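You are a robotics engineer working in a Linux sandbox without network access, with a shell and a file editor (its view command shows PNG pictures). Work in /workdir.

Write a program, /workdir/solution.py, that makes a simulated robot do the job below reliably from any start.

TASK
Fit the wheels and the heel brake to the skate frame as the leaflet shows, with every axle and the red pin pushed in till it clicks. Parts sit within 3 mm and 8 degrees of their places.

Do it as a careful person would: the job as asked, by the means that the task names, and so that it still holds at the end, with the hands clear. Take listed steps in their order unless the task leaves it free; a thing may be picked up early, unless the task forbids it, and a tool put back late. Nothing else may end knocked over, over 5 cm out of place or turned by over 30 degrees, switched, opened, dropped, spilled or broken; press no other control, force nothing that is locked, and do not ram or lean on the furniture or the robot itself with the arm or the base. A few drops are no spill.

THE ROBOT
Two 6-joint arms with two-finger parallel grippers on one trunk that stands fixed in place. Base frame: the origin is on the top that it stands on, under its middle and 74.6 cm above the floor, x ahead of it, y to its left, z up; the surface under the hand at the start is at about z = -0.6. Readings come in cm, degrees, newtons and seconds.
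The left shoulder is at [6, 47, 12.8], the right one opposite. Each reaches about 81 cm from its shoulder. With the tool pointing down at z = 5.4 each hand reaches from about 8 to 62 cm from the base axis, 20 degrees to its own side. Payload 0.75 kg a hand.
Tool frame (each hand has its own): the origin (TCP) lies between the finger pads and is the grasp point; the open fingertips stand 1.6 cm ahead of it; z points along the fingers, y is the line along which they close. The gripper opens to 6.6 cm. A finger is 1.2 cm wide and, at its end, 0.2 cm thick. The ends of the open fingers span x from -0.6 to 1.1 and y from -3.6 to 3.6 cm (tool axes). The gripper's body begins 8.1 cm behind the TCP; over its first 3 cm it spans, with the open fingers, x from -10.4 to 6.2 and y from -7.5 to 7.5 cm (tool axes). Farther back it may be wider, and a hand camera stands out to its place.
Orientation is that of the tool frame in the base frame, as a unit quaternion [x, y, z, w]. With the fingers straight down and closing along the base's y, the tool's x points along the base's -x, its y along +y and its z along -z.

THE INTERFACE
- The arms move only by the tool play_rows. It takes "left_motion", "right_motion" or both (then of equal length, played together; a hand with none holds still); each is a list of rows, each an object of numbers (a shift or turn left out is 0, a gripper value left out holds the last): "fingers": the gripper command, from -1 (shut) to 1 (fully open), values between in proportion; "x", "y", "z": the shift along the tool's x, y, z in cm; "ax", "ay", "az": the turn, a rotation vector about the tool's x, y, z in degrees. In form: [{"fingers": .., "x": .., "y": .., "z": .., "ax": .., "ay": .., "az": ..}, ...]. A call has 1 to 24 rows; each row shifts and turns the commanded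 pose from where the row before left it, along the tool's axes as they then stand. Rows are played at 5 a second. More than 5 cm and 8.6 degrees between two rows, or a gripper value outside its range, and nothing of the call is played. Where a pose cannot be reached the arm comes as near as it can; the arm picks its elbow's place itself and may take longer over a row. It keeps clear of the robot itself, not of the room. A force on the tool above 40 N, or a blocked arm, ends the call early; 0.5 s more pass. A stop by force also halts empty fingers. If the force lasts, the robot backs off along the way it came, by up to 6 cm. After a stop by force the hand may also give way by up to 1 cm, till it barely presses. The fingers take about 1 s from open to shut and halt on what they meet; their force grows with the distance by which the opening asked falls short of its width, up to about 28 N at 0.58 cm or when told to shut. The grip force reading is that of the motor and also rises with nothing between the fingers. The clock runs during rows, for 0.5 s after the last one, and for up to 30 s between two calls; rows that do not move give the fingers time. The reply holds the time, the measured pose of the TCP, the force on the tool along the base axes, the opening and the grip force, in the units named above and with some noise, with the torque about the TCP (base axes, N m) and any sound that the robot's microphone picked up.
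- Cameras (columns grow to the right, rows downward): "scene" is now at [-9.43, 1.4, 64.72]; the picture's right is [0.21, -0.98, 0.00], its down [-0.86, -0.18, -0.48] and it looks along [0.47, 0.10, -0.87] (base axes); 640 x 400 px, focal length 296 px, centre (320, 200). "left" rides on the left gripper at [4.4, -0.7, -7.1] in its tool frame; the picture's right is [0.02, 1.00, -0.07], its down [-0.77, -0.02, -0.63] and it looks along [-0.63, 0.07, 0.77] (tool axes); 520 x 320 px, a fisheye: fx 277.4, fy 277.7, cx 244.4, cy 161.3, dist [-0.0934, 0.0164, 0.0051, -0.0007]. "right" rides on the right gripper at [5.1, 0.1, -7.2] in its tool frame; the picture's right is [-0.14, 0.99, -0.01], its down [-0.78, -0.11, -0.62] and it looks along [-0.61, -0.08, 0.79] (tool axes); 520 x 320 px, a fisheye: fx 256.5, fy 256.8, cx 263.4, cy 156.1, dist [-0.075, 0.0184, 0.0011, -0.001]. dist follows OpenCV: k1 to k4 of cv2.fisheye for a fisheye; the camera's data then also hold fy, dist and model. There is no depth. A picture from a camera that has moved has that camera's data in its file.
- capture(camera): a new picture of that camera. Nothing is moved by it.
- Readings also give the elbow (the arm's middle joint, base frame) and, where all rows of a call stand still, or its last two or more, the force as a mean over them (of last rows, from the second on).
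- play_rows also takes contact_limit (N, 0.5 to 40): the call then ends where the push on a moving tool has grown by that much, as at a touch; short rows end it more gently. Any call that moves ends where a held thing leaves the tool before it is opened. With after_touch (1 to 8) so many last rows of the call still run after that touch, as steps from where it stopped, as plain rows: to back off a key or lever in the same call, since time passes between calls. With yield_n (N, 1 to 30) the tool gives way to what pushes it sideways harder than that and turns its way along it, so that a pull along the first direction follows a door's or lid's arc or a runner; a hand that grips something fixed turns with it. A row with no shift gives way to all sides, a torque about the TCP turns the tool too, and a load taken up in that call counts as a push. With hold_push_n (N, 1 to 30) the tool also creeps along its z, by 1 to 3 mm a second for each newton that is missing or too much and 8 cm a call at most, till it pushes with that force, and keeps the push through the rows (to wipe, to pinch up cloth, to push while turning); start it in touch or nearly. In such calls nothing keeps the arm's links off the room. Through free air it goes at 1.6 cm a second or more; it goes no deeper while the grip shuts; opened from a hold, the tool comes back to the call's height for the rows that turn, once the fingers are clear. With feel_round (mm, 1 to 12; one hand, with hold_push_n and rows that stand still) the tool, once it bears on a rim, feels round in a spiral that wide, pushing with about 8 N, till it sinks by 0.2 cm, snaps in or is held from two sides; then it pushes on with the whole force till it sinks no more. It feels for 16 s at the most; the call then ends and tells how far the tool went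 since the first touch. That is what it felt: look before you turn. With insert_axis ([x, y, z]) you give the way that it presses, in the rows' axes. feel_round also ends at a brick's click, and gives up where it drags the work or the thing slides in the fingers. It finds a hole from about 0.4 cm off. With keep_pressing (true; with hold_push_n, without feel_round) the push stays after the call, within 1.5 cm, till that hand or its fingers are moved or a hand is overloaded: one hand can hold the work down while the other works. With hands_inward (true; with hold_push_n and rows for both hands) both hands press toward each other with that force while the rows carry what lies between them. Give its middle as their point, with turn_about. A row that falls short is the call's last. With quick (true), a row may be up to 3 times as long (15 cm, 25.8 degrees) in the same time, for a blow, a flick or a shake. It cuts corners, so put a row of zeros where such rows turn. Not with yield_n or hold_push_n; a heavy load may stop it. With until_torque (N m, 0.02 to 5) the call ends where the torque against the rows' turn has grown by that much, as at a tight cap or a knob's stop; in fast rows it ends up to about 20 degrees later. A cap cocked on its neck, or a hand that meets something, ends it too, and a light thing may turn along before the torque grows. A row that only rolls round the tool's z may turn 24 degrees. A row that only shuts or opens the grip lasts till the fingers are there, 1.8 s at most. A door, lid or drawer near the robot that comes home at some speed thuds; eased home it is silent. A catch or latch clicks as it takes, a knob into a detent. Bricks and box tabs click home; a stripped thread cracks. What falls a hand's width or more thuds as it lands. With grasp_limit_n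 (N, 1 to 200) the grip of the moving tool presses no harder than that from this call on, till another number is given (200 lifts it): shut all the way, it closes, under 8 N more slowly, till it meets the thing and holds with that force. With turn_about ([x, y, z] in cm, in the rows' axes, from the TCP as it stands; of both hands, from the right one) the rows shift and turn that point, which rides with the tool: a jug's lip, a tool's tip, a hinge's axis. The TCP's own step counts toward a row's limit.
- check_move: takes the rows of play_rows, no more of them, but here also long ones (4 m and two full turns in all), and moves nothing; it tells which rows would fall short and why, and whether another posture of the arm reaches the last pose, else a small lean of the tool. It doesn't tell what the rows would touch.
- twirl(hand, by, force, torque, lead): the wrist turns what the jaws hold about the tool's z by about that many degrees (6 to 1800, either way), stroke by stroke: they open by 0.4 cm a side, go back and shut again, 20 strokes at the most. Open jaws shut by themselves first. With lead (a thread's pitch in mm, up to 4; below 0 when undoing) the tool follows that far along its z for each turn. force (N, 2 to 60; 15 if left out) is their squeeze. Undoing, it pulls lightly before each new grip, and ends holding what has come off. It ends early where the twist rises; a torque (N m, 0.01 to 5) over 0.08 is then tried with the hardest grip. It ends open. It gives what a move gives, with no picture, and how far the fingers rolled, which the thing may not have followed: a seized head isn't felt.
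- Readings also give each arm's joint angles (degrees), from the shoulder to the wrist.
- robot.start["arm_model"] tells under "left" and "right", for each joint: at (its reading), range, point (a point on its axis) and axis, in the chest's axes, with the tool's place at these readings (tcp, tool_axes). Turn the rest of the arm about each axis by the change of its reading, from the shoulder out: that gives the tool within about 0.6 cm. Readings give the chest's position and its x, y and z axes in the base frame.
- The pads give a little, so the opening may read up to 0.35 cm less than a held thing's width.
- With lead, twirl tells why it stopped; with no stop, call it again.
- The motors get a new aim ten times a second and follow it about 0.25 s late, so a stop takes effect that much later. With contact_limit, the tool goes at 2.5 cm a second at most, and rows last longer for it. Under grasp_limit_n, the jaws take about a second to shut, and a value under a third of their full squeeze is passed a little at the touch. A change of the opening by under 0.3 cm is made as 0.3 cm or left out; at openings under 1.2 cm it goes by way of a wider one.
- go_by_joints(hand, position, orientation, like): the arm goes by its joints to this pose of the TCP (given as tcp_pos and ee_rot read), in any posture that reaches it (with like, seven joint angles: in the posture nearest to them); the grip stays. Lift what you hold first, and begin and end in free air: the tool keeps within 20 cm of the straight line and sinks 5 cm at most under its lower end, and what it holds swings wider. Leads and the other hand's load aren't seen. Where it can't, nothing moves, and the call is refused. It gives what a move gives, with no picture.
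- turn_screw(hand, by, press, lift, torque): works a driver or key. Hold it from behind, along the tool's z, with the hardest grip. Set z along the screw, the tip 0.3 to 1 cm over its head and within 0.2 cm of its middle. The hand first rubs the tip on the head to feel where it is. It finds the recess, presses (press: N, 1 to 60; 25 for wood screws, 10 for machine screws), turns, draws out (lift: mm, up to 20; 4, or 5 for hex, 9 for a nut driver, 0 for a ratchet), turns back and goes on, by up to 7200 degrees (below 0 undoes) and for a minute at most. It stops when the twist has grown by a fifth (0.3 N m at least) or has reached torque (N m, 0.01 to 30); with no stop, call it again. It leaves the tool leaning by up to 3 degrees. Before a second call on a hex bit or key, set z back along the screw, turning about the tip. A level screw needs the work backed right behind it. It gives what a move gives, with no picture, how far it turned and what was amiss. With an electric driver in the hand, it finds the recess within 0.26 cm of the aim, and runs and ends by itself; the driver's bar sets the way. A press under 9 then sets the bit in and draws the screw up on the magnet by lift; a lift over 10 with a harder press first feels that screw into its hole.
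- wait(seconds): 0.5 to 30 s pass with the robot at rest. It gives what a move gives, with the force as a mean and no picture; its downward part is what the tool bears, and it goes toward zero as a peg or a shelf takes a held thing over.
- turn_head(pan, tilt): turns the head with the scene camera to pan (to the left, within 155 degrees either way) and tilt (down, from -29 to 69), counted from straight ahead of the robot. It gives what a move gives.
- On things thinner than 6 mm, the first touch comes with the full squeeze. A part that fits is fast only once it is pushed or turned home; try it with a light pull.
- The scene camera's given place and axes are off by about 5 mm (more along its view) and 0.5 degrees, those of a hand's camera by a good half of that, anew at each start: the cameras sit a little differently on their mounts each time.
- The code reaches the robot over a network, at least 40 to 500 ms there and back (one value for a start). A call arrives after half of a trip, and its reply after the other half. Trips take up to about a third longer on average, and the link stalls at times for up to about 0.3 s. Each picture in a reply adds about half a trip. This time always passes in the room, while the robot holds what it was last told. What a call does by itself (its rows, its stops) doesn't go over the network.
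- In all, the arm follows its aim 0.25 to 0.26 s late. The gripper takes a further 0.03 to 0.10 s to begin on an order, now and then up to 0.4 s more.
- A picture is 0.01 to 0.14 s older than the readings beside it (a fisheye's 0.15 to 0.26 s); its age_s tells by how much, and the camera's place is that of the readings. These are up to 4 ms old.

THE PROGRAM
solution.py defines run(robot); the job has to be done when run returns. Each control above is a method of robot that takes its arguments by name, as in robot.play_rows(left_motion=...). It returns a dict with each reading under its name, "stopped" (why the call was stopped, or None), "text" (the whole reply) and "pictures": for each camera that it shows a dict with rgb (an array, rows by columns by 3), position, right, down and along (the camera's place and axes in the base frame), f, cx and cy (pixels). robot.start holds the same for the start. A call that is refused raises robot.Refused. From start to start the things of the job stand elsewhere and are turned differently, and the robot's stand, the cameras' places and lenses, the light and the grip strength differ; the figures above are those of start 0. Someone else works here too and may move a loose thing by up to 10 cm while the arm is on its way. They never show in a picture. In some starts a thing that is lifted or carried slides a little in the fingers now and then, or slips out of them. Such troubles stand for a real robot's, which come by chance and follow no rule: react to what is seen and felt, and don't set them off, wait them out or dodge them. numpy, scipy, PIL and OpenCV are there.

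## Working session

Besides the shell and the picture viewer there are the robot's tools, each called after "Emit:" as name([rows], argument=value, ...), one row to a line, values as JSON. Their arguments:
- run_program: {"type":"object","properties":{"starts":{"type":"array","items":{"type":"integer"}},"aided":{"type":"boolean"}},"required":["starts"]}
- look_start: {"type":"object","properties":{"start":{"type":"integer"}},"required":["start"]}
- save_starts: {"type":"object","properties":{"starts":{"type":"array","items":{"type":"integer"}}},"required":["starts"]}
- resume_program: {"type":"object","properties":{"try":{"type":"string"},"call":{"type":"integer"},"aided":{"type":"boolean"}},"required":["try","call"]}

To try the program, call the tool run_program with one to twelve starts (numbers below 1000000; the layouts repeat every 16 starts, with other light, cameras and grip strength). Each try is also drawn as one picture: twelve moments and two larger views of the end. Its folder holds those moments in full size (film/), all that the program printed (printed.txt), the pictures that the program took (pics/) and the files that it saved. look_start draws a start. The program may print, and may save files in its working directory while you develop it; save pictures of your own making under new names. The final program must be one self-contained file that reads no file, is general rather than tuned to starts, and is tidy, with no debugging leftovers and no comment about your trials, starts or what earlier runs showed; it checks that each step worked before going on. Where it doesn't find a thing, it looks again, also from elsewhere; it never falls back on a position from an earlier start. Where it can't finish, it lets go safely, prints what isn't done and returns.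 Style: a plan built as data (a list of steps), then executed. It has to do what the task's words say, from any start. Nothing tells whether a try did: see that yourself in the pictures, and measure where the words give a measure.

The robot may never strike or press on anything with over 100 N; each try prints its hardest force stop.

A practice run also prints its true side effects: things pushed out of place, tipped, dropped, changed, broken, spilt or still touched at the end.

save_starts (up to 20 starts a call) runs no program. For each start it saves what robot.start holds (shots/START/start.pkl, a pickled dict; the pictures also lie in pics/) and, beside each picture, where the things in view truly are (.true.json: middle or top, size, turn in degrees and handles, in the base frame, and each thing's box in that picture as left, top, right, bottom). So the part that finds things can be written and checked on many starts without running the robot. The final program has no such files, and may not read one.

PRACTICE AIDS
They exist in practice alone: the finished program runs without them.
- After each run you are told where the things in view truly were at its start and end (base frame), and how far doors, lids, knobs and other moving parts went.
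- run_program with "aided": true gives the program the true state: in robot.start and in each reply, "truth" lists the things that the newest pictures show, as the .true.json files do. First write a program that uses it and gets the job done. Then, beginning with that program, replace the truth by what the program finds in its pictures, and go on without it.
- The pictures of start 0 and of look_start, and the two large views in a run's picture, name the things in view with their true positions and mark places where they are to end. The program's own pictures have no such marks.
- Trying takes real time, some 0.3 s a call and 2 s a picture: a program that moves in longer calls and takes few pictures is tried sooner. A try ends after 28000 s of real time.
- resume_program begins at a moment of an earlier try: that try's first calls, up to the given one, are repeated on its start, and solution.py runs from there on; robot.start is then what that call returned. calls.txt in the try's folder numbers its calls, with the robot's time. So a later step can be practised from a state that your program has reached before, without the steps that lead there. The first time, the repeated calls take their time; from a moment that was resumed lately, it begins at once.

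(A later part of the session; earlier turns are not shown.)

```bash
cd /workdir && cat src/f_arm.py
```

```text
# ---------------------------------------------------------------- the arms

class Trouble(Exception):
    """Something did not go as it should."""


class Hopeless(Trouble):
    """Trying again would not help."""


class Link:
    """Passes calls on to the robot, and counts the clicks that it hears."""

    def __init__(self, robot):
        self.robot, self.start, self.clicks = robot, robot.start, 0

    def call(self, control, **arguments):
        try:
            reply = getattr(self.robot, control)(**arguments)
        except self.robot.Refused as refusal:
            raise Trouble(f"the robot refused: {refusal}") from refusal
        self.clicks += any(sound in reply["text"] for sound in ("snap", "click"))
        return reply

    def view(self, camera):
        return View(self.call("capture", camera=camera)["pictures"][camera])


class Chain:
    """An arm's links. Its angles: waist, upper arm's lean, elbow, forearm roll, wrist bend, wrist roll."""

    AXES = (Z, Y, Y, Z, Y, Z)
    LOWEST = np.array([-125, -50, 20, -140, 16, -168])
    HIGHEST = np.array([125, 78, 158, 140, 121, 168])

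    def __init__(self, model, chest):
        corners = np.array([model["point"][1], model["point"][3], model["point"][5], model["tcp"]])
        self.shoulder = corners[0] + chest
        self.upper, self.fore, self.hand = norm(np.diff(corners, axis=0), axis=1)

    def frames(self, angles):
        """The frame before each joint, and last the tool's."""
        frames = [shift(self.shoulder)]
        for axis, angle, length in zip(self.AXES, angles, (0, self.upper, self.fore, 0, 0, self.hand)):
            frames.append(frames[-1] @ turn(axis * angle) @ shift(Z * length))
        return frames

    def tool(self, angles):
        return self.frames(angles)[-1]

    def twists(self, angles):
        """The hand's twist for a degree of each joint."""
        return np.vstack([leeway(joint, 0, axis) for joint, axis in zip(self.frames(angles), self.AXES)])

    def levers(self, angles):
        """How far the tool point goes for a radian of each joint."""
        slide, spin = np.hsplit(np.degrees(self.twists(angles)), 2)
        return slide + np.cross(spin, self.tool(angles)[:3, 3])

    def angles(self, tool):
        """The angles for a tool pose; beyond its reach the arm points there, stretched."""
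        wrist = carry(tool, -self.hand * Z) - self.shoulder
        elbow = np.arccos(np.clip((wrist @ wrist - self.upper ** 2 - self.fore ** 2) / (2 * self.upper * self.fore), -1, 1))
        lean = (np.arctan2(norm(wrist[:2]), wrist[2])
                - np.arctan2(self.fore * np.sin(elbow), self.upper + self.fore * np.cos(elbow)))
        waist = heading(wrist)
        rest = (turn(Z * waist) @ turn(Y * np.degrees(lean + elbow))).T @ tool
        wrist_angles = (np.arctan2(rest[1, 2], rest[0, 2]), np.arccos(np.clip(rest[2, 2], -1, 1)),
                        np.arctan2(rest[2, 1], -rest[2, 0]))
        return np.r_[waist, np.degrees([lean, elbow, *wrist_angles])]

    def margin(self, angles):
        return np.minimum(angles - self.LOWEST, self.HIGHEST - angles).min()


class Arm:
    """Moves one arm, making up for the offsets, the friction and the softness of its joints."""

    SLACK = np.array([0.25, 0.4, 0.35, 0.22, 0.2, 0.22])
    STIFFNESS = np.array([120, 350, 330, 140, 250, 13])
    CLOSE_ENOUGH = np.array([0.03, 0.03, 0.04, 0.35, 0.35, 0.35])
    WIDEST = 6.6
    LONGEST_LAG = 5.2

    def __init__(self, link, side):
        self.link, self.side = link, side
        self.chain = Chain(link.start["arm_model"][side], link.start["chest position"])
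        self.home = np.array([12 if side == "left" else 2, -18, 102, 0, 96, 0])
        self.offsets, self.sag, self.push = np.zeros((3, 6))
        self.slack = self.SLACK
        self.command = self.note(link.start)
        self.bracket = self.mount = inv(self.command) @ camera_pose(link.start["pictures"][side])

    @property
    def angles(self):
        return self.read + self.offsets

    @property
    def pose(self):
        return self.chain.tool(self.angles)

    @property
    def parked(self):
        return np.abs(self.angles - self.home).max() < 10

    @property
    def pressed(self):
        return norm(self.force) > 18

    def balls(self, angles, gap):
        """Middles and radii of balls that stand for the hand and the forearm."""
        frames = self.chain.frames(angles)
        hand = [(x, side * (gap / 2 + y), 1.68 - back, 0) for side in (-1, 1) for back in (0, 0.7, 1.5, 2.5, 4, 5.7)
                for x in (-0.21 - 0.37 * back, 0.79 + 0.21 * back) for y in (0.1 * back, 0.19 + 0.44 * back)]
        hand += [(-0.5, y, -10, 2.7) for y in (-5.4, -2.7, 0, 2.7, 5.4)]
        hand = np.array(hand + [(0, 0, -14, 4), (-8, 0, -10.5, 2.8), (-5, 0, -13, 2.5), (*self.mount[:3, 3], 2)])
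        forearm = np.linspace(frames[2][:3, 3], frames[3][:3, 3], 5)
        return np.vstack([carry(frames[-1], hand[:, :3]), forearm]), np.r_[hand[:, 3], [4] * 5]

    def strength(self, tool, way):
        """The hardest lasting push along a way that the joints' lag allows."""
        return self.LONGEST_LAG / np.abs(self.chain.levers(self.chain.angles(tool)) @ way / self.STIFFNESS).max()

    def note(self, reply):
        tool = pose(Rotation.from_quat(reply[self.side + "_ee_rot"]).as_matrix(), reply[self.side + "_tcp_pos"])
        self.read = self.chain.angles(tool)
        self.gap, self.force = reply[self.side + "_finger_gap"], np.array(reply[self.side + "_force"])
        return tool

    def look(self):
        view = self.link.view(self.side)
        self.read = self.chain.angles(view.pose @ inv(self.bracket))
        view.arm, view.pose = self, self.pose @ self.mount
        return view

    def play(self, rows, **options):
        reply = self.link.call("play_rows", **{self.side + "_motion": rows}, **options)
        tool = self.note(reply)
        if reply["stopped"] or "as far as" in reply["text"] or "now the measured" in reply["text"]:
            self.command, self.push = tool, np.zeros(6)
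            raise Trouble(f"the {self.side} arm stopped: {reply['stopped'] or 'a pose is out of its reach'}")

    def order(self, postures, **options):
        """Plays one row for each set of joint angles."""
        command, rows = self.command, []
        for angles in postures:
            step = difference(inv(command) @ self.chain.tool(angles), SAME).round(2)
            command = command @ moved(SAME, step)
            rows.append(dict(zip(("x", "y", "z", "ax", "ay", "az"), step.tolist())))
        self.play(rows, **options)
        self.command = command

    def send(self, path):
        """Commands a series of joint angles, and gives the arm time to come to rest."""
        postures = []
        for before, after in zip([self.chain.angles(self.command), *path], path):
            step = difference(self.chain.tool(after), self.chain.tool(before))
            pieces = int(max(norm(step[:3]) / 4.4, norm(step[3:]) / 7.8)) + 1
            postures.extend(np.linspace(before, after, pieces + 1)[1:])
        postures += [path[-1]] * 2
        for first in range(0, len(postures), 24):
            self.order(postures[first:first + 24])

    def surge(self, force):
        """Adds a force to the push for a moment."""
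        steady = self.chain.angles(self.command)
        peak = steady + self.chain.levers(self.angles) @ force / self.STIFFNESS
        self.order([peak] * 2 + [steady] * 3, quick=True)

    def follow(self, path, force=None):
        """Leads each joint by what its friction takes, and by what a push with that force takes.

        With no force given the hand is in free air, and where it comes to rest tells the joints' sag and slack.
        """
        push = np.zeros(6) if force is None else self.chain.levers(path[-1]) @ force / self.STIFFNESS
        pushes = np.linspace(self.push, push, int(np.abs(push - self.push).max() / 0.8) + 2)[1:]
        path = [*path] + [path[-1]] * (len(pushes) - len(path))
        lead = np.clip(self.chain.angles(self.command) - self.push - self.read - self.sag, -self.slack, self.slack)
        way, orders = np.zeros(6), []
        for row, (before, after) in enumerate(zip([self.angles, *path], path)):
            way = np.where(np.abs(after - before) > 1e-6, np.sign(after - before), way)
            lead = np.where(way, way * self.slack, 0.7 * lead)
            orders.append(after - self.offsets + self.sag + lead + pushes[min(row, len(pushes) - 1)])
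        self.push = push
        far = np.abs(path[-1] - self.angles).max() > 5
        self.send(orders)
        if force is None and not self.pressed:
            miss = np.clip(path[-1] - self.angles, -0.8, 0.8) * np.abs(way)
            self.sag = self.sag + (0.75 if far else 0.5) * miss
            self.slack = np.clip(self.slack + (0.05 if far else 0.2) * miss * way, 0.4 * self.SLACK, 2.5 * self.SLACK)

    def paced(self, corners, speed):
        """Joint angles row by row along a path, easing in and out."""
        corners = np.array(corners)
        marks = np.r_[0, np.cumsum(self.lengths(corners) + 1e-9)]
        strides = np.array([0.1])
        while strides.sum() < marks[-1]:
            rows = np.arange(len(strides) + 1)
            strides = np.minimum(np.minimum(0.8 * (rows + 1), 0.1 * (rows[::-1] + 1) ** 2), speed)
        places = np.cumsum(strides) * marks[-1] / strides.sum()
        return np.transpose([np.interp(places, marks, joint) for joint in corners.T])

    def lengths(self, path):
        """How long each piece of a path is, turns counted in."""
        tools = [self.chain.tool(angles) for angles in path]
        steps = np.array([difference(after, before) for before, after in zip(tools, tools[1:])])
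        return np.max([norm(steps[:, :3], axis=1), 0.55 * norm(steps[:, 3:], axis=1),
                       0.4 * np.abs(np.diff(path, axis=0)).max(axis=1)], axis=0)

    def line(self, goal):
        """The joint angles along a straight way; joints that are as good as there stay put."""
        tool = self.pose
        step = difference(goal, tool)
        parts = np.linspace(0, 1, int(norm(step[:3])) + 2)
        path = np.array([self.chain.angles(moved(tool, part * step)) for part in parts])
        if min(map(self.chain.margin, path)) < min(-3, self.chain.margin(path[0]) - 0.5):
            raise Trouble(f"the {self.side} arm doesn't reach that far")
        if norm(step[:3]) > 0.6:
            return path
        change, levers = path[-1] - path[0], self.chain.levers(path[-1])
        spared = change[3:] * (np.abs(change) < self.CLOSE_ENOUGH)[3:]
        change += np.r_[np.linalg.solve(levers[:3].T, spared @ levers[3:]), -spared]
        return [path[0], path[0] + change * (np.abs(change) >= self.CLOSE_ENOUGH)]

    def slide(self, goal, speed=1.2, force=None):
        self.follow(self.paced(self.line(goal), speed), force)

    def settle(self, goal, within, loose=ORIGIN):
        """Goes to a pose in free air and corrects till it is there; a miss along `loose` counts less."""
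        for attempt in range(7):
            miss, askew = np.split(difference(goal, self.pose), 2)
            if max(norm(miss - 0.6 * (miss @ loose) * loose), norm(askew) / 10) < within + 0.008 * attempt:
                return
            self.slide(goal)
            if self.pressed:
                return

    def bear_on(self, start, way):
        """Goes on from a pose by small steps till the tool rests on something."""
        for depth in (0.25, 0.4, 0.55, 0.75, 1.0):
            goal = shift(depth * way) @ start
            self.slide(goal, 0.2, ORIGIN)
            if difference(goal, self.pose)[:3] @ way > 0.4 or self.force @ way < -8:
                return

    def set_gap(self, gap):
        self.play([{"fingers": float(np.interp(gap, (0, self.WIDEST), (-1, 1)))}, {}, {}])

    def open(self):
        if self.gap < self.WIDEST - 0.3:
            self.set_gap(self.WIDEST)
```

```bash
cd /workdir && cat src/h_bench.py
```

```text
# ---------------------------------------------------------------- the bench

class Room:
    """Obstacles for one arm, and the ways past them."""

    def __init__(self, arm, obstacles, gap, load=None):
        self.arm, self.obstacles, self.gap = arm, obstacles, gap
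        self.load = carry(load.local, load.shape.skin[0][:50]) if load else np.zeros((0, 3))

    def clearance(self, angles):
        middles, radii = self.arm.balls(angles, min(self.gap, Arm.WIDEST))
        middles = np.vstack([middles, carry(self.arm.chain.tool(angles), self.load)])
        return (self.obstacles.distance(middles) - np.pad(radii, (0, len(self.load)))).min()

    def cost(self, tools, room=1.0):
        """How awkward these poses are, with this much room wanted; infinite if one can't be taken."""
        tilt = angle_between(tools[0][:3, 2], -Z)
        if tilt > 100:
            return np.inf
        angles = np.array([self.arm.chain.angles(tool) for tool in tools])
        margin = self.arm.chain.margin(angles - self.arm.offsets)
        if margin < 0 or np.ptp(angles, axis=0).max() > 60:
            return np.inf
        clearance = min(map(self.clearance, angles)) / room
        if clearance < 0.1:
            return np.inf
        return (tilt / 35) ** 2 + 4 * max(1 - margin / 25, 0) ** 2 + 1 / min(clearance, 1) + (angles[0, 5] / 200) ** 2

    def raised(self, angles, height):
        """The posture with the arm swung up at the shoulder, till the tool is about that high."""
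        reach = self.arm.chain.tool(angles)[:3, 3] - self.arm.chain.shoulder
        rise = height - reach[2] - self.arm.chain.shoulder[2]
        straight_up = self.arm.chain.angles(shift(Z * rise) @ self.arm.chain.tool(angles))
        if self.arm.chain.margin(straight_up) > 5 and np.abs(straight_up - angles).max() < 70:
            return straight_up
        return angles - np.eye(6)[1] * np.degrees(rise / norm(reach[:2]))

    def route(self, goal):
        """Joint angles along the first way that keeps well off everything, else along the best."""
        now, home = self.arm.angles, self.arm.home
        top = max(self.arm.chain.tool(angles)[2, 3] for angles in (now, goal))
        tucked = [np.r_[angles[0], 5, 95, home[3:]] for angles in (now, goal)]
        routes = [[now, goal]] + [[now, self.raised(now, top + rise), *between, self.raised(goal, top + rise), goal]
                                  for between in ([], tucked) for rise in (2, 5, 9, 14, 20)]
        rated = []
        for corners in routes:
            path = np.array(corners)
            for _ in range(4):
                cuts = np.stack([0.8 * path[:-1] + 0.2 * path[1:], 0.2 * path[:-1] + 0.8 * path[1:]], 1)
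                path = np.vstack([now, cuts.reshape(-1, 6), goal])
            marks = np.r_[0, np.cumsum(self.arm.lengths(path))]
            places = np.linspace(0, marks[-1], int(marks[-1] / 1.5) + 2)
            path = np.transpose([np.interp(places, marks, joint) for joint in path.T])
            if self.arm.chain.margin(path) < min(self.arm.chain.margin(path[[0, -1]]), 0) - 1:
                continue
            gaps = np.array([self.clearance(angles) for angles in path])
            wanted = np.minimum(np.minimum(gaps[0] + 0.2 * places, gaps[-1] + 0.2 * places[::-1]) - 0.3, 2.2)
            lack = (wanted - gaps).max()
            if lack <= 0:
                return path
            if gaps.min() > min(gaps[0], gaps[-1], 1.0) - 0.2:
                rated.append((lack, path))
        if not rated:
            raise Trouble(f"no free way for the {self.arm.side} arm")
        return min(rated, key=lambda entry: entry[0])[1]


class Bench:
    """The arms and the things on the table: finds the things, and moves the arms among them."""

    HEAD_TURNS = [(5, 54), (28, 55), (-25, 55), (0, 68), (0, 42)]
    TABLE_LEVEL = -0.5

    def __init__(self, robot):
        self.link = Link(robot)
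        self.arms = [Arm(self.link, side) for side in ("left", "right")]
        self.frame, rack, rest = Frame("skate frame", frame_shape()), make_rack(), make_rest()
        self.parts = [Holder("brake holder", holder_shape()), Pad("brake pad", pad_shape()), *rack.parts, *rest.parts]
        self.things = [self.frame, Thing("leaflet", leaflet_shape()), rack, rest, *self.parts]
        self.calibration = None
        self.body = rod(ORIGIN, np.array(robot.start["pictures"]["scene"]["position"]), 3) + rod(-Z, 2.5 * Z, 6.5)
        self.body += join(rod(arm.chain.shoulder - 14 * Z, arm.chain.shoulder + 3 * Z, 8) for arm in self.arms)
        for wheel in rack.parts:
            wheel.nests += [(self.frame, shift(0, y, AXLE_HEIGHT)) for y in np.linspace(*AXLE_PLACES[::3], 13)]

    @property
    def level(self):
        return self.frame.pose[2, 3] if self.frame.found else self.TABLE_LEVEL

    def load(self, arm):
        return next((part for part in self.parts if part.bearer is arm), None)

    def others(self, *without):
        return join(thing.shape.at(thing.pose) for thing in self.things if thing.found and thing not in without)

    def screen(self, thing):
        """What may hide a thing."""
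        hands = join(fingers(arm.gap).bulk().at(arm.pose) for arm in self.arms)
        return self.others(thing, *thing.contents) + hands

    def room(self, arm, gap=None, without=None):
        """The arm's room with what it holds, or for its bare hand at a part."""
        load = None if without else self.load(arm)
        wide = (-200, 200)
        bounds = Shape(solids=[Solid(grid(wide, wide, (-200, self.level))), Solid(grid(wide, (-200, -66), wide))])
        return Room(arm, self.others(load, without) + self.body + bounds, arm.gap if gap is None else gap, load)

    def travel(self, arm, goal):
        angles = goal if goal.ndim == 1 else arm.chain.angles(goal)
        if np.abs(angles - arm.angles).max() > 0.5:
            arm.follow(arm.paced(self.room(arm).route(angles), 2.5 if self.load(arm) else 4))

    def park(self, *arms):
        for arm in arms:
            if not arm.parked:
                self.travel(arm, arm.home)

    def go(self, arm, goal):
        self.park(*(other for other in self.arms if other is not arm))
        self.travel(arm, goal)

    def viewpoints(self, arm, point, distance, screen, yaw=None, sights=()):
        """Poses of the tool that show a point, with their costs; along about that yaw or one of those sights."""
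        room, eye = self.room(arm, arm.WIDEST), arm.mount[:3, 3]
        aim = shift(-eye - distance * unit(FINGERTIP + 0.5 * X - eye))
        outward = point - arm.chain.shoulder
        facing, play = (heading(outward), 90) if yaw is None else (yaw, 20)
        for swing, lean in itertools.product(range(-90, 91, 15), range(-30, 61, 10)):
            tool = shift(point) @ turn(lean * unit(np.cross(outward, Z))) @ turn(Z * (facing + swing)) @ DOWN
            for tool in (tool @ turn(pitch * Y) @ aim for pitch in ((0, -25) if sights else (0,))):
                astray = min((angle_between(point - carry(tool, eye), sight) for sight in sights), default=0)
                hidden = screen.hides(point + grid((-1, 1), (-1, 1), 0.5), carry(tool, eye)).mean()
                yield room.cost([tool], 15) + (swing / play) ** 2 + (astray / 12) ** 2 + 8 * hidden, arm, tool

    def look_from(self, viewpoints):
        cost, arm, tool = min(viewpoints, key=lambda entry: entry[0] + entry[1].parked)
        if cost == np.inf:
            raise Trouble("there is no place to look from")
        self.go(arm, tool)
        arm.open()
        return arm.look()

    def look_at(self, thing, point, sights=()):
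        screen = self.others(thing, *thing.contents)
        return self.look_from(entry for arm in self.arms
                              for entry in self.viewpoints(arm, point, thing.viewed_from, screen, sights=sights))

    def overview(self, pan, tilt):
        """A picture of the scene camera, lined up by the skate frame once that is known."""
        self.park(*self.arms)
        self.link.call("turn_head", pan=pan, tilt=tilt)
        view = self.link.view("scene")
        if self.frame.found:
            fit = view.fit(self.frame.shape, self.frame.pose, leeway(view.pose, 0.7, 0.5), self.screen(self.frame))
            view.pose = self.frame.pose @ inv(fit.pose) @ view.pose
        return view

    def sightings(self, thing, view):
        """Where a thing may be in a picture: a score and a pose for each place, the best first."""
        screen, shape = self.screen(thing), thing.whole()
        lookout = Lookout(view, screen, self.level)

        def sighting(guess, flat):
            guess = thing.lying(guess, self.level) if flat else guess
            play = ((0.6, 0.6, 0.3), (0.5, 0.5, 2.5 + 15 / shape.size)) if flat else (0.7, 12)
            fit = view.fit(shape, guess, leeway(shift(carry(guess, shape.middle)), *play), screen)
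            if fit.share < 0.35 or screen.contains(carry(fit.pose, shape.skin[0])).mean() > 0.25:
                return 0, fit.pose, flat
            usual = thing.tilt(fit.pose, thing.postures[0]) < 20
            score = fit.merit + view.coloured(shape, fit.pose, screen) + thing.marked(view, fit.pose)
            return score + 0.05 * (flat + usual) - lookout.belied(shape.bulk().at(fit.pose)) / fit.seen, fit.pose, flat

        found = [sighting(guess, True) for guess in lookout.spot(shape, thing.postures, False, 4)]
        if thing.found:
            found.append(sighting(thing.pose, thing.lies_flat(self.level)))
        if thing.fallen:
            nests = [nest for nest in thing.nest_poses() if view.coloured(shape, nest, screen) > 0.5]
            found += [sighting(guess, False) for guess in lookout.spot(shape, thing.postures, True, 8) + nests]
        for _, frame, flat in sorted(found, key=itemgetter(0))[-2:]:
            found += [sighting(guess, flat) for guess in thing.alike(frame)]
        found = sorted(((score, frame) for score, frame, _ in found if score > 0.9), key=itemgetter(0), reverse=True)
        return [found[index] for index in distinct(np.array([carry(frame, shape.middle) for _, frame in found]), 4, 3)]

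    def find(self, thing, view, least):
        """Takes a thing's pose from a picture, if it shows there well enough; tells whether it does."""
        score, frame = next(iter(self.sightings(thing, view)), (0, None))
        if score > least:
            if thing is self.frame:
                self.calibration = Calibration(self.arms, frame)
            thing.put(frame, self.calibration)
            if thing.contents:
                thing.sort(view)
        return score > least

    def survey(self):
        """Looks round with the scene camera till it has seen everything, or at least the frame."""
        for pan, tilt in self.HEAD_TURNS:
            view = self.overview(pan, tilt)
            if self.frame.found or self.find(self.frame, view, 1.25):
                if all([thing.bearer or self.find(thing, view, 1.05) for thing in self.things]):
                    return
        if not self.frame.found:
            raise Trouble("can't find the skate frame")

    def leads(self, thing):
        """Where to look for a thing: where it was last, where the scene camera sees its like, all over the table."""
        if thing.local is not None:
            yield thing.middle if thing.found else np.r_[thing.last_seen[:2], self.level + 3]
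        for pan, tilt in self.HEAD_TURNS[:3]:
            for _, frame in self.sightings(thing, self.overview(pan, tilt)):
                yield carry(frame, thing.shape.middle)
        yield from carry(self.frame.pose, grid((6, -7, -20, 18), (0, 14, -14, 28, -28, 42, -42), 2))

    def confirm(self, thing, point):
        """Looks at a point, then at where the thing showed; tells whether two pictures agree on its place."""
        for looks in range(4):
            if not self.find(thing, self.look_at(thing, point, thing.sights() if looks else ()), 1.52 if looks else 1.2):
                break
            if looks and norm(thing.middle - point) < 2.5:
                return True
            point = thing.middle
        return False

    def seek(self, thing):
        """Looks for a thing with the hands' cameras, wherever it may be."""
        visited = []
        for point in self.leads(thing):
            if all(norm(point - other) > 4 for other in visited):
                visited.append(point)
                with suppress(Trouble):
                    thing.seen_close = self.confirm(thing, point)
                if thing.seen_close:
                    return
                thing.lose()
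        raise Hopeless(f"can't find the {thing.name}")

    def see_frame(self, arm, view):
        return self.calibration.see_frame(arm, view, self.frame.shape, self.screen(self.frame))

    def calibrate(self, arm):
        """Shows a hand's camera its own fingers, and the frame from several sides."""
        side = np.sign(arm.chain.shoulder[1])
        good = 0
        for place, yaw, distance in ((8, -70, 30), (11, 0, 21), (3, -90, 19), (0, -10, 19), (8, -45, 25), (10, -110, 22)):
            point = carry(self.frame.pose, (0, side * place - 2, 4))
            view = self.look_from(self.viewpoints(arm, point, distance, Shape(), heading(self.frame.pose[:, 0]) + side * yaw))
            self.calibration.see_fingers(arm, view)
            good += self.see_frame(arm, view)
            if good == 4:
                return
        raise Trouble(f"the {arm.side} camera doesn't make out the frame")

    def refit(self, thing, view, shifts, turns):
        """Corrects a thing's pose by a picture; tells whether it was there."""
        screen, shape = self.screen(thing), thing.whole()
        fit = view.fit(shape, thing.pose, leeway(shift(thing.pose[:3, 3]), shifts, turns), screen)
        if fit.share < 0.5 or view.coloured(shape, fit.pose, screen) < 0.35:
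            return False
        thing.put(fit.pose)
        return True

    def locate(self, part, view):
        """Corrects a loose part's pose, and its stand's; what isn't there any more counts as lost."""
        base = part.unit
        tilt = 0.4 if base.lies_flat(self.level) else 4
        if not self.refit(base, view, (0.3, 0.3, 0.2), (tilt, tilt, 2.5)):
            base.lose()
        elif base is not part and not self.refit(part, view, (0.2, 0.2, 0.1), 2):
            part.lose()
        if not part.found:
            raise Trouble(f"the {part.name} is not where it was")
```

```bash
cd /workdir && cat src/i_job.py; cat dev/hook.py dev/x_probe.py dev/x_all.py dev/build.sh dev/t.sh
```

```text
# ---------------------------------------------------------------- the job

class Step:
    """One line of the leaflet: which part goes where on which thing."""

    def __init__(self, part, where, onto, seat):
        self.part, self.where, self.onto, self.seat = part, where, onto, seat

    def __str__(self):
        return f"{self.part} {self.where}"


def make_plan():
    wheels = zip((4, 3, 2, 1), ("white", "orange", "orange", "white"))
    hub = {number: shift(0, y, AXLE_HEIGHT) for number, y in enumerate(AXLE_PLACES, 1)}
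    return [*(Step(f"{colour} wheel", f"into place {number}", "skate frame", hub[number]) for number, colour in wheels),
            *(Step("gold axle", f"through wheel {number}", "skate frame", hub[number] @ shift(-FRAME_SIDE * X))
              for number in (1, 2, 3)),
            Step("brake holder", "onto the heel", "skate frame", HOLDER_SEAT),
            Step("black axle", "through the holder and wheel 4", "skate frame", hub[4] @ shift(-HOLDER_SIDE * X)),
            Step("brake pad", "into the holder", "brake holder", shift(POCKET_FLOOR * Z)),
            Step("red pin", "through the holder and the pad", "brake holder", shift(-HOLDER_SIDE, 0, PIN_HEIGHT))]


class Hold:
    """A part in one arm's grip: the tool's pose on it where it is taken, and where it is put."""

    HOVER = shift(1.5, 0, -6.5)
    LIFT = shift(4 * Z)
    CLEAR = shift(-3 * Z)
    GAP_TO_LEAVE = 0.8

    def __init__(self, bench, part, arm, grip):
        self.bench, self.part, self.arm, self.grip = bench, part, arm, grip
        self.pick = self.place = self.origin = self.target = None

    @classmethod
    def handiest(cls, bench, parts, targets):
        """The hold that best suits both a part and a target, if there is one.

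        A target is a cost, a pose for the part and the shift from there to where the part comes from.
        """
        best, least = None, np.inf
        for part, arm in itertools.product(parts, bench.arms):
            room = bench.room(arm, without=part)
            for grip in part.grips:
                holds = [twin @ grip.pose for twin in part.twins]
                room.gap = grip.width + grip.spare
                picks = [grip.cost + room.cost([tool, tool @ cls.HOVER, cls.LIFT @ tool]) for tool in part.pose @ holds]
                room.gap = grip.width + cls.GAP_TO_LEAVE
                for cost, target, back in targets:
                    if min(picks) + cost + 1 < least:
                        places = [cost + room.cost([tool, back @ tool, tool @ cls.CLEAR]) for tool in target @ holds]
                        if min(picks) + min(places) < least:
                            best, least = cls(bench, part, arm, grip), min(picks) + min(places)
                            best.pick, best.place, best.target = holds[np.argmin(picks)], holds[np.argmin(places)], target
        return best

    def grasp(self):
        bench, arm, part = self.bench, self.arm, self.part
        arm.set_gap(self.grip.width + self.grip.spare)
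        bench.go(arm, part.pose @ self.pick @ self.HOVER)
        for back, within in ((2.8, 0.2), (0, 0.12), (0, 0.1)):
            before = part.pose
            bench.locate(part, arm.look())
            change = difference(part.pose, before)
            if norm(change[:3]) > 0.4 + 0.5 * back or norm(change[3:]) > 10:
                raise Trouble(f"the {part.name} has moved")
            arm.settle(part.pose @ self.pick @ shift(-back * Z), within)
        if self.grip.sink is not None:
            arm.bear_on(part.pose @ self.pick, (part.pose @ self.pick @ inv(self.grip.pose))[:3, :3] @ self.grip.sink)
        self.origin = part.pose @ self.pick @ inv(self.place), part.bearer
        slip = difference(inv(arm.pose) @ part.pose @ self.pick, SAME) * [1, 0, 1, 0, 1, 0]
        arm.set_gap(0)
        if abs(arm.gap + 0.15 - self.grip.width) > 0.45:
            part.lose()
            raise Trouble(f"the fingers missed the {part.name}")
        part.bearer, part.local = arm, moved(SAME, slip) @ inv(self.place)
        arm.slide(self.LIFT @ arm.pose, 0.6, ORIGIN)
        self.check(arm.look())

    @property
    def empty(self):
        return self.arm.gap < self.grip.width - 0.7

    def check(self, view):
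        """Sees how the part sits in the fingers."""
        arm, part = self.arm, self.part
        if self.empty:
            raise Trouble(f"the {part.name} slipped out of the fingers")
        firm, slid = (view.fit(part.shape, part.pose, leeway(arm.pose @ shift(FINGERTIP), *play), self.bench.screen(part))
                      for play in (((0.08, 0.03, 0.08), (0.7, 0.8, 0.7)), ((0.4, 0.03, 0.4), (3, 10, 3))))
        fit = slid if slid.merit > firm.merit + 0.08 else firm
        if fit.share > 0.45:
            part.put(fit.pose)

    def let_go(self, frame, bearer):
        self.part.put(frame, bearer)
        self.arm.set_gap(self.grip.width + self.GAP_TO_LEAVE)
        self.arm.slide(self.arm.pose @ self.CLEAR, 0.8, ORIGIN)

    def set_down(self, frame, bearer):
        arm, part = self.arm, self.part
        self.bench.go(arm, self.LIFT @ frame @ inv(part.local))
        self.check(arm.look())
        arm.settle(shift(2.2 * Z) @ frame @ inv(part.local), 0.15)
        arm.slide(frame @ inv(part.local), 0.3, -Z)
        part.seen_close = False
        self.let_go(frame, bearer)


class Fitter:
    """Carries out one step of the plan."""

    TRIES = 7
    TOLERANCE = (0.3, 8)

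    def __init__(self, bench, step):
        self.bench, self.step = bench, step
        self.base = next(thing for thing in bench.things if thing.name == step.onto)
        self.parts = [part for part in bench.parts if part.name == step.part and part.bearer is not self.base]
        self.hold = None
        self.clicks_before = np.inf

    @property
    def part(self):
        return self.parts[0]

    @property
    def held(self):
        return isinstance(self.part.bearer, Arm)

    @property
    def clicked(self):
        return self.bench.link.clicks > self.clicks_before

    @property
    def way(self):
        return self.seat()[:3, :3] @ self.part.way

    def seat(self, distance=0):
        """The part's pose at this distance before its seat."""
        return self.base.pose @ self.step.seat @ shift(-distance * self.part.way)

    def goal(self, distance):
        return self.seat(distance) @ inv(self.part.local)

    def outstanding(self):
        return difference(self.seat(), self.part.pose)[:3] @ self.way

    def misfit(self, frame):
        """How far a pose of the part is from its seat, in cm and in degrees."""
        misses = [difference(frame @ twin, self.seat()) for twin in self.part.twins]
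        return norm(np.reshape(misses, (-1, 2, 3)), axis=2).min(axis=0)

    def stopovers(self):
        """Targets on free spots of the table, which cost the less the more they are like the seat."""
        bench, part = self.bench, self.part
        spots = grid(range(14, 50, 3), range(-36, 37, 3), bench.level + 1)
        spots = spots[(bench.others(part) + bench.body).distance(spots) > 2 * part.shape.size]
        spots = spots[np.argsort(norm(spots - self.seat()[:3, 3], axis=1))]
        for spot, posture, yaw in itertools.product(spots[distinct(spots, 10, 5)], part.postures, range(0, 360, 30)):
            target = part.lying(standing(spot, yaw) @ posture @ shift(-part.shape.middle), bench.level)
            yield self.misfit(target) @ (0.1, 0.2), target, Hold.LIFT
        if isinstance(part, Wheel):
            rivals = join(other.shape.bulk().at(other.pose) for other in bench.parts if other.found and other is not part)
            for nest, height in itertools.product(part.nest_poses(), (0.3, 1.9, 2.3)):
                target = shift(height * Z) @ nest
                if rivals.distance(carry(nest, part.shape.skin[0])).min() > 0.1:
                    yield 2 * height + 0.3 * min(self.misfit(nest)[0], 5), target, Hold.LIFT

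    def fetch(self):
        """Takes the part up; where no grip suits the seat too, it is first laid down better."""
        bench = self.bench
        for _ in range(5):
            if not self.part.unit.seen_close:
                bench.seek(self.part.unit)
            if all(self.misfit(self.part.pose) < self.TOLERANCE):
                return self.part.put(self.part.pose, self.base)
            direct = Hold.handiest(bench, self.parts, [(0, self.seat(), shift(-self.part.free[0] * self.way))])
            self.hold = direct or Hold.handiest(bench, self.parts, sorted(self.stopovers(), key=itemgetter(0)))
            if not self.hold:
                break
            self.parts = [self.hold.part]
            self.hold.grasp()
            if direct:
                return
            self.hold.set_down(self.hold.target, bench.calibration)
        self.part.unit.seen_close = False
        raise Trouble(f"no hand can take the {self.part.name} to its place")

    def watch(self):
        view = self.hold.arm.look()
        self.bench.see_frame(self.hold.arm, view)
        if self.base is not self.bench.frame:
            self.bench.refit(self.base, view, 0.04, 0.25)
        self.hold.check(view)

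    def feel_round(self, reach):
        """Circles outward and back, bearing lightly on what is in the way."""
        arm = self.hold.arm
        middle = self.goal(max(self.outstanding() - 0.45, -0.15))
        across = np.linalg.svd([self.way])[2][1:]
        radii = reach * np.interp(np.arange(44), (0, 24, 38, 43), (0.2, 1, 0.5, 0))
        phases = np.radians(40) * np.arange(44)
        offsets = (radii * [np.cos(phases), np.sin(phases)]).T @ across
        arm.follow([arm.chain.angles(shift(offset) @ middle) for offset in offsets], ORIGIN)

    def advance(self, distance):
        """Moves the part on through a tight place, feeling for it where the part sits up."""
        for reach, force in ((0, 0), (0, 1.5), (0.12, 0), (0.22, 0), (0.32, 0)):
            if reach:
                self.feel_round(reach)
            self.hold.arm.slide(self.goal(distance), 0.25, force * self.way)
            self.watch()
            if self.outstanding() < distance + 0.25:
                return
        raise Trouble(f"the {self.part.name} doesn't go in")

    def push(self, arm, home, short, hardest):
        """Pushes the tool towards a pose till it is that short of it or the part clicks; harder where it stalls."""
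        force, left, lasting = 0, difference(home, arm.pose)[:3] @ self.way, arm.strength(home, self.way)
        while left > short and force <= hardest and not self.clicked:
            arm.slide(shift((0.5 - left) * self.way) @ home, 0.25, min(force, lasting) * self.way)
            if force > lasting + 1 and not self.clicked:
                arm.surge((force - lasting) * self.way)
            before, left = left, difference(home, arm.pose)[:3] @ self.way
            force += 2.5 * (before - left < 0.3)
        arm.slide(arm.pose, force=ORIGIN)

    def insert(self):
        arm, part = self.hold.arm, self.part
        self.bench.go(arm, self.goal(part.free[0]))
        self.watch()
        arm.settle(self.goal(part.free[1]), 0.15, self.way)
        self.watch()
        arm.settle(self.goal(part.free[1]), 0.07, self.way)
        self.clicks_before = self.bench.link.clicks
        for distance in part.tight:
            self.advance(distance)
        if part.clicks:
            self.push(arm, self.goal(0), 0.8, 10)
        self.hold.let_go(self.seat(self.outstanding() * part.clicks), self.base)
        self.inspect(arm)

    def press_home(self):
        """Presses on a pin's head with the shut fingers of the hand that is better placed for it."""
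        bench, options, out = self.bench, [], self.outstanding()
        for arm in bench.arms:
            room = bench.room(arm, 0, self.part)
            for press in self.part.presses:
                poses = [self.seat(out + 1.5) @ press, self.seat() @ press]
                options.append((room.cost(poses) - min(arm.strength(poses[1], self.way), 30), arm, press))
        cost, arm, press = min(options, key=itemgetter(0))
        if cost == np.inf:
            raise Hopeless(f"no hand can press on the {self.part.name}")
        bench.go(arm, self.seat(out + 1.5) @ press)
        bench.see_frame(arm, arm.look())
        arm.set_gap(0)
        arm.settle(self.seat(out + 0.5) @ press, 0.15, self.way)
        with suppress(Trouble):
            self.push(arm, self.seat() @ press, -0.5, 36)
        left = difference(self.seat() @ press, arm.pose)[:3] @ self.way
        self.part.put(self.seat(0 if self.clicked else np.clip(left, 0.2, out)))
        arm.slide(self.seat(out + 1.5) @ press, 0.6, ORIGIN)
        self.inspect(arm)

    def inspect(self, arm):
        """Sees how the part sits: from where the hand is, else from elsewhere."""
        bench, part = self.bench, self.part
        arm.open()
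        for sight in (None, (1, 0, -1), (1, 0.7, -1.5), (1, -0.7, -1.5)):
            view = bench.look_at(part, part.middle, [bench.frame.pose[:3, :3] @ sight]) if sight else arm.look()
            bench.see_frame(view.arm, view)
            if bench.refit(part, view, 0.2, 2):
                return
        if not self.clicked:
            part.lose()
            raise Trouble(f"the {part.name} is not in its place")

    def verify(self):
        if self.part.clicks and not self.clicked:
            raise Trouble(f"the {self.part.name} hasn't clicked")
        if not self.part.clicks and any(self.misfit(self.part.pose) > self.TOLERANCE):
            self.part.put(self.part.pose, self.bench.calibration)
            self.part.seen_close = True
            raise Trouble(f"the {self.part.name} doesn't sit right")

    def back_off(self):
        """Brings the hand at work out into free air, with the part if it still holds it."""
        bench = self.bench
        if self.held and self.hold.empty:
            self.part.lose()
        for arm in bench.arms:
            with suppress(Trouble):
                if self.part.bearer is arm:
                    if self.misfit(self.part.pose)[0] < self.part.free[1]:
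                        arm.slide(self.goal(self.part.free[0]), 0.4, ORIGIN)
                elif not arm.parked:
                    arm.set_gap(arm.gap + Hold.GAP_TO_LEAVE)
                    arm.slide(arm.pose @ Hold.CLEAR, 0.8, ORIGIN)

    def give_up(self):
        """Lays the part back where it was taken."""
        if self.held:
            with suppress(Trouble):
                self.hold.set_down(*self.hold.origin)

    def carry_out(self):
        """Goes on from wherever the part is, till it sits."""
        for tries_left in reversed(range(self.TRIES)):
            try:
                if not self.held and self.part.bearer is not self.base:
                    self.fetch()
                if self.held:
                    self.insert()
                if self.part.clicks and not self.clicked:
                    self.press_home()
                return self.verify()
            except Trouble as trouble:
                self.back_off()
                if isinstance(trouble, Hopeless) or not tries_left:
                    self.give_up()
                    raise
                print(f"{self.step}: {trouble}; trying again")


def run(robot):
    bench, plan = Bench(robot), make_plan()
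    try:
        bench.survey()
        for arm in reversed(bench.arms):
            bench.calibrate(arm)
        while plan:
            Fitter(bench, plan[0]).carry_out()
            print("Done:", plan.pop(0))
    except Trouble as trouble:
        print(f"Stopped: {trouble}. Not done:", "; ".join(map(str, plan)))
    for arm in bench.arms:
        with suppress(Trouble):
            bench.park(arm)


# ======== dev only: tracing
import pickle as _pk, time as _tm, sys as _sys, os as _os, traceback as _tb
np.set_printoptions(precision=2,suppress=True,linewidth=200)
_S=dict(n=0,truth=[],bench=None,t=0,depth=0,pic=0,F={},step=-1,fitter=None); _FITS=[]; _SIGHT=[]; _OUT=open('trace.txt','w')
_START=int(_os.getcwd().split('start')[-1].split('_')[0]) if 'start' in _os.getcwd() else 0
_DROPS={}; _RND=np.random.default_rng(_START)
def _f(v): return ' '.join('%.2f'%x for x in np.ravel(v))
def _tr(*a): print('%4d'%_S['n'],' '*_S['depth'],*a,file=_OUT,flush=True)
def _plain(sh): return sh.samples,[(s.corners,s.planes,s.colours) for s in sh.solids]
class _Robot:
    def __init__(s,r): s._r=r; s.start=r.start; s.Refused=r.Refused
    def __getattr__(s,name):
        def call(**kw):
            try: r=getattr(s._r,name)(**kw)
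            except Exception as e: _tr('REFUSED',name,e); raise
            _S['n']+=1; _S['t']=r.get('time_s',_S['t'])
            if name=='capture': _S['truth']=r.get('truth',[]); _S['pic']+=1
            if 'left_force' in r: _S['F']={h:r.get(h+'_mean force',r[h+'_force']) for h in('left','right')}; _S['G']={h:r[h+'_gripper_force'] for h in('left','right')}
            odd=[l for l in r['text'].split('\n') if not l.startswith(('time_s','left_','right_','chest','head pan','left joints','right joints','truth','stops so far'))]
            if odd and (name!='capture' or 'heard' in r['text']) and odd!=['every row is in reach']: _tr('  !!',' | '.join(odd)[:400])
            return r
        return call
def _true(part,frame=None):
    frame=part.pose if frame is None else frame; c=carry(frame,part.shape.middle)
    T=[t for t in _S['truth'] if t['name']==part.name]
    if not T or not _S['bench'].frame.found: return ''
    t=min(T,key=lambda t:norm(c-t['centre'])); F=_S['bench'].frame.pose
    return 'est-true %s yaw %.1f tilt %s/%.0f'%(_f((c-t['centre'])@F[:3,:3]),(heading(frame[:,0])-t['yaw'])%180-90,t['tilt'],angle_between(frame[:3,0],Z))
def _wrap(cls,name,after=None,before=None):
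    f=getattr(cls,name,None)
    if f is None: return
    bound=hasattr(f,'__func__'); f=f.__func__ if bound else f
    def g(s,*a,**k):
        if before: _tr(name,before(s,*a,**k))
        _S['depth']+=1
        try: r=f(s,*a,**k)
        except Trouble as e:
            if not hasattr(e,'told'): e.told=1; _tr('TROUBLE',str(e)[:150])
            raise
        finally: _S['depth']-=1
        if after:
            t=after(s,r,*a,**k)
            if t: _tr(name+':',t)
        return r
    setattr(cls,name,classmethod(g) if bound else g)
_fit=View.fit
def _fit2(s,shape,guess,twists,screen=Shape(),**k):
    r=_fit(s,shape,guess,twists,screen,**k); who=_sys._getframe(1).f_code.co_name
    if who!='sighting':
        _FITS.append(dict(pic=_S['pic'],who=who,cam=s.pose,shape=_plain(shape),guess=guess,twists=twists,screen=_plain(screen.bulk()),pose=r.pose,share=r.share))
        _tr('fit#%d'%(len(_FITS)-1),who,'share %.2f seen %d mix %.1f'%(r.share,r.seen,norm(r.mix) if r.mix is not None else -1),'col %.2f'%s.coloured(shape,r.pose,screen) if who=='refit' else '')
    return r
View.fit=_fit2
def _state(h):
    s=_S['fitter']; d=difference(inv(s.seat())@h.part.pose,SAME); e=difference(h.part.local@h.place@shift(FINGERTIP),shift(FINGERTIP))
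    return 'at %s | hand %s gap %.2f %s'%(_f(d),_f(e),h.arm.gap,_true(h.part))
def _sight(s,r,t,v,*a):
    _FITS.append(dict(pic=_S['pic'],who='sight '+t.name,cam=v.pose,shape=_plain(t.whole()),screen=_plain(s.screen(t).bulk()),pose=r[0][1] if r else SAME,share=r[0][0] if r else 0,truth=_S['truth'],fallen=t.fallen,index=s.things.index(t),
        world=[(x.pose if x.found else None,s.things.index(x.bearer) if x.bearer in s.things else -1) for x in s.things],arms=[(a.angles,a.gap,a.mount) for a in s.arms]))
    return '#%d %s %s %s'%(len(_FITS)-1,t.name,_f([x[0] for x in r[:4]]),r and 'at %s up %s %s'%(_f(r[0][1][:3,3]),_f(r[0][1][2,:3]),_true(t,r[0][1])))
_wrap(Arm,'slide',lambda s,r,goal,speed=1,force=None:None if force is None else 'miss %s force %.0f read %s'%(_f(difference(s.pose,goal)[:3]@_S['bench'].frame.pose[:3,:3]),norm(force),s and _S['F'][s.side]))
_wrap(Arm,'surge',lambda s,r,f:'+%.0f read %s'%(norm(f),_S['F'][s.side]))
_wrap(Arm,'settle',lambda s,r,goal,*a:'miss %s'%_f(difference(s.pose,goal)))
_wrap(Arm,'set_gap',lambda s,r,g,**k:'%.2f -> %.2f (%.0f N)'%(g,s.gap,_S['G'][s.side]) if g==0 else None)
_wrap(Bench,'travel',lambda s,r,arm,goal,*a:'%s q %s at %s'%(arm.side,arm.angles.round().astype(int),arm.pose[:3,3].round(1)))
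_wrap(Bench,'sightings',_sight)
_wrap(Bench,'locate',lambda s,r,t,v,*a:'%s %s %s'%(t.name,_f(t.pose[:3,3]),_true(t)))
_wrap(Bench,'calibrate',lambda s,r,a:'%s %s frame %s'%(a.side,_f(s.calibration.state[s.calibration.blocks[a][::2]]),_f(s.frame.pose[:3,3])))
_wrap(Hold,'handiest',lambda c,s,*a,**k:'%s %s tilt pick %.0f place %.0f width %.1f to %s up %s'%(s.arm.side,s.part.pose[:3,3].round(1),angle_between((s.part.pose@s.pick)[:3,2],-Z),angle_between((s.target@s.place)[:3,2],-Z),s.grip.width,s.target[:3,3].round(1),s.target[2,:3].round(1)) if s else 'none')
_wrap(Hold,'check',lambda s,r,*a,**k:_state(s))
for _c,_n in [(Fitter,n) for n in ('advance','feel_round','press_home','back_off','give_up','hand_over')]+[(Hold,n) for n in ('grasp','let_go','set_down')]+[(Bench,'seek')]: _wrap(_c,_n,None,lambda s,*a,**k:str([x for x in a if np.isscalar(x)]))
_wrap(Fitter,'push',lambda s,r,arm,home,*a:'left %.2f strength %.0f'%(difference(home,arm.pose)[:3]@s.way,arm.strength(home,s.way)))
_wrap(Fitter,'inspect',lambda s,r,*a,**k:'at %s %s'%(_f(difference(inv(s.seat())@s.part.pose,SAME)),_true(s.part)))
def _begin(s):
    _S['fitter']=s; _S['step']+=1; return '======== %s t=%.0f cpu=%.0f'%(s.step,_S['t'],_tm.process_time())
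_wrap(Fitter,'carry_out',None,_begin)
_follow=Arm.follow
def _follow2(s,path,force=None):
    """practice drops: opens the fingers somewhere along a carry"""
    if _DROPS.get(_S['step'],0)>0 and _S['bench'].load(s) and _sys._getframe(1).f_code.co_name=='travel' and len(path)>6:
        _DROPS[_S['step']]-=1; k=int(_RND.uniform(0.05,0.8)*min(len(path),22)); play=s.play
        def dropping(rows,**o):
            del s.play; rows=rows[:k+5]; rows[k]=dict(rows[k],fingers=1); _tr('FORCED DROP row',k,'of',len(path))
            c=s.command
            for r in rows: c=c@moved(SAME,np.array([r[x] for x in ('x','y','z','ax','ay','az')]))
            play(rows); s.command=c; s.set_gap(0); raise Trouble('forced drop')
        s.play=dropping
    _follow(s,path,force)
Arm.follow=_follow2
_init=Bench.__init__
def _init2(s,r): _S['bench']=s; _init(s,r)
Bench.__init__=_init2
_run=run
def run(robot):
    try: _run(_Robot(robot))
    except Exception: _tr(_tb.format_exc()); raise
    finally:
        _pk.dump(_FITS,open('fits.pkl','wb')); _tr('END t=%.0f cpu=%.0f'%(_S['t'],_tm.process_time()))
def _run(robot):
    b=Bench(robot); rnd=np.random.default_rng(1); out=[]
    b.park(*b.arms)
    for arm in b.arms:
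      for gap in (3.9,):
        arm.set_gap(gap); n=0
        while n<(420 if arm.side=='left' else 200):
            az=rnd.uniform(-110,70) if arm.side=='left' else rnd.uniform(-20,110)
            p=arm.chain.shoulder*[1,1,0]+carry(turn(Z*az),(rnd.uniform(8,19),0,rnd.choice([rnd.uniform(1,8),rnd.uniform(1,20)])))
            T=shift(p)@turn(Z*az)@turn(np.r_[rnd.normal(0,20,2),0])@turn(Z*rnd.uniform(-165,165))@DOWN
            q=arm.chain.angles(T)
            if arm.chain.margin(q)<0: continue
            n+=1; step=difference(inv(arm.command)@T,SAME)
            r=robot._r.check_move(**{arm.side+'_motion':[dict(zip(("x","y","z","ax","ay","az"),step.tolist()))]})
            out.append((arm.side,gap,q,r['text']))
    _pk.dump(out,open('probe.pkl','wb'))
_DROPS.update({k:1 for k in (_START%4,4+_START%3,7,8,9,10)})
#!/bin/sh
# build.sh [final]: joins src/*.py into solution.py (with the tracing hook unless final)
cd /workdir; if [ "$1" = final ]; then cat src/*.py > solution.py; else cat src/*.py dev/hook.py $1 > solution.py; fi; python -m py_compile solution.py
#!/bin/sh
# t.sh RUN from to [exclude-regex] : trace lines by call number
awk -v a=$2 -v b=$3 '$1>=a && $1<=b' /workdir/runs/$1/trace.txt | grep -Ev "${4:-fit#|settle|back_off|seek |grasp |advance|let_go}" | sed 's/  */ /g; s/est-true/E/; s/read \[/[/' | cut -c1-${5:-165}
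```

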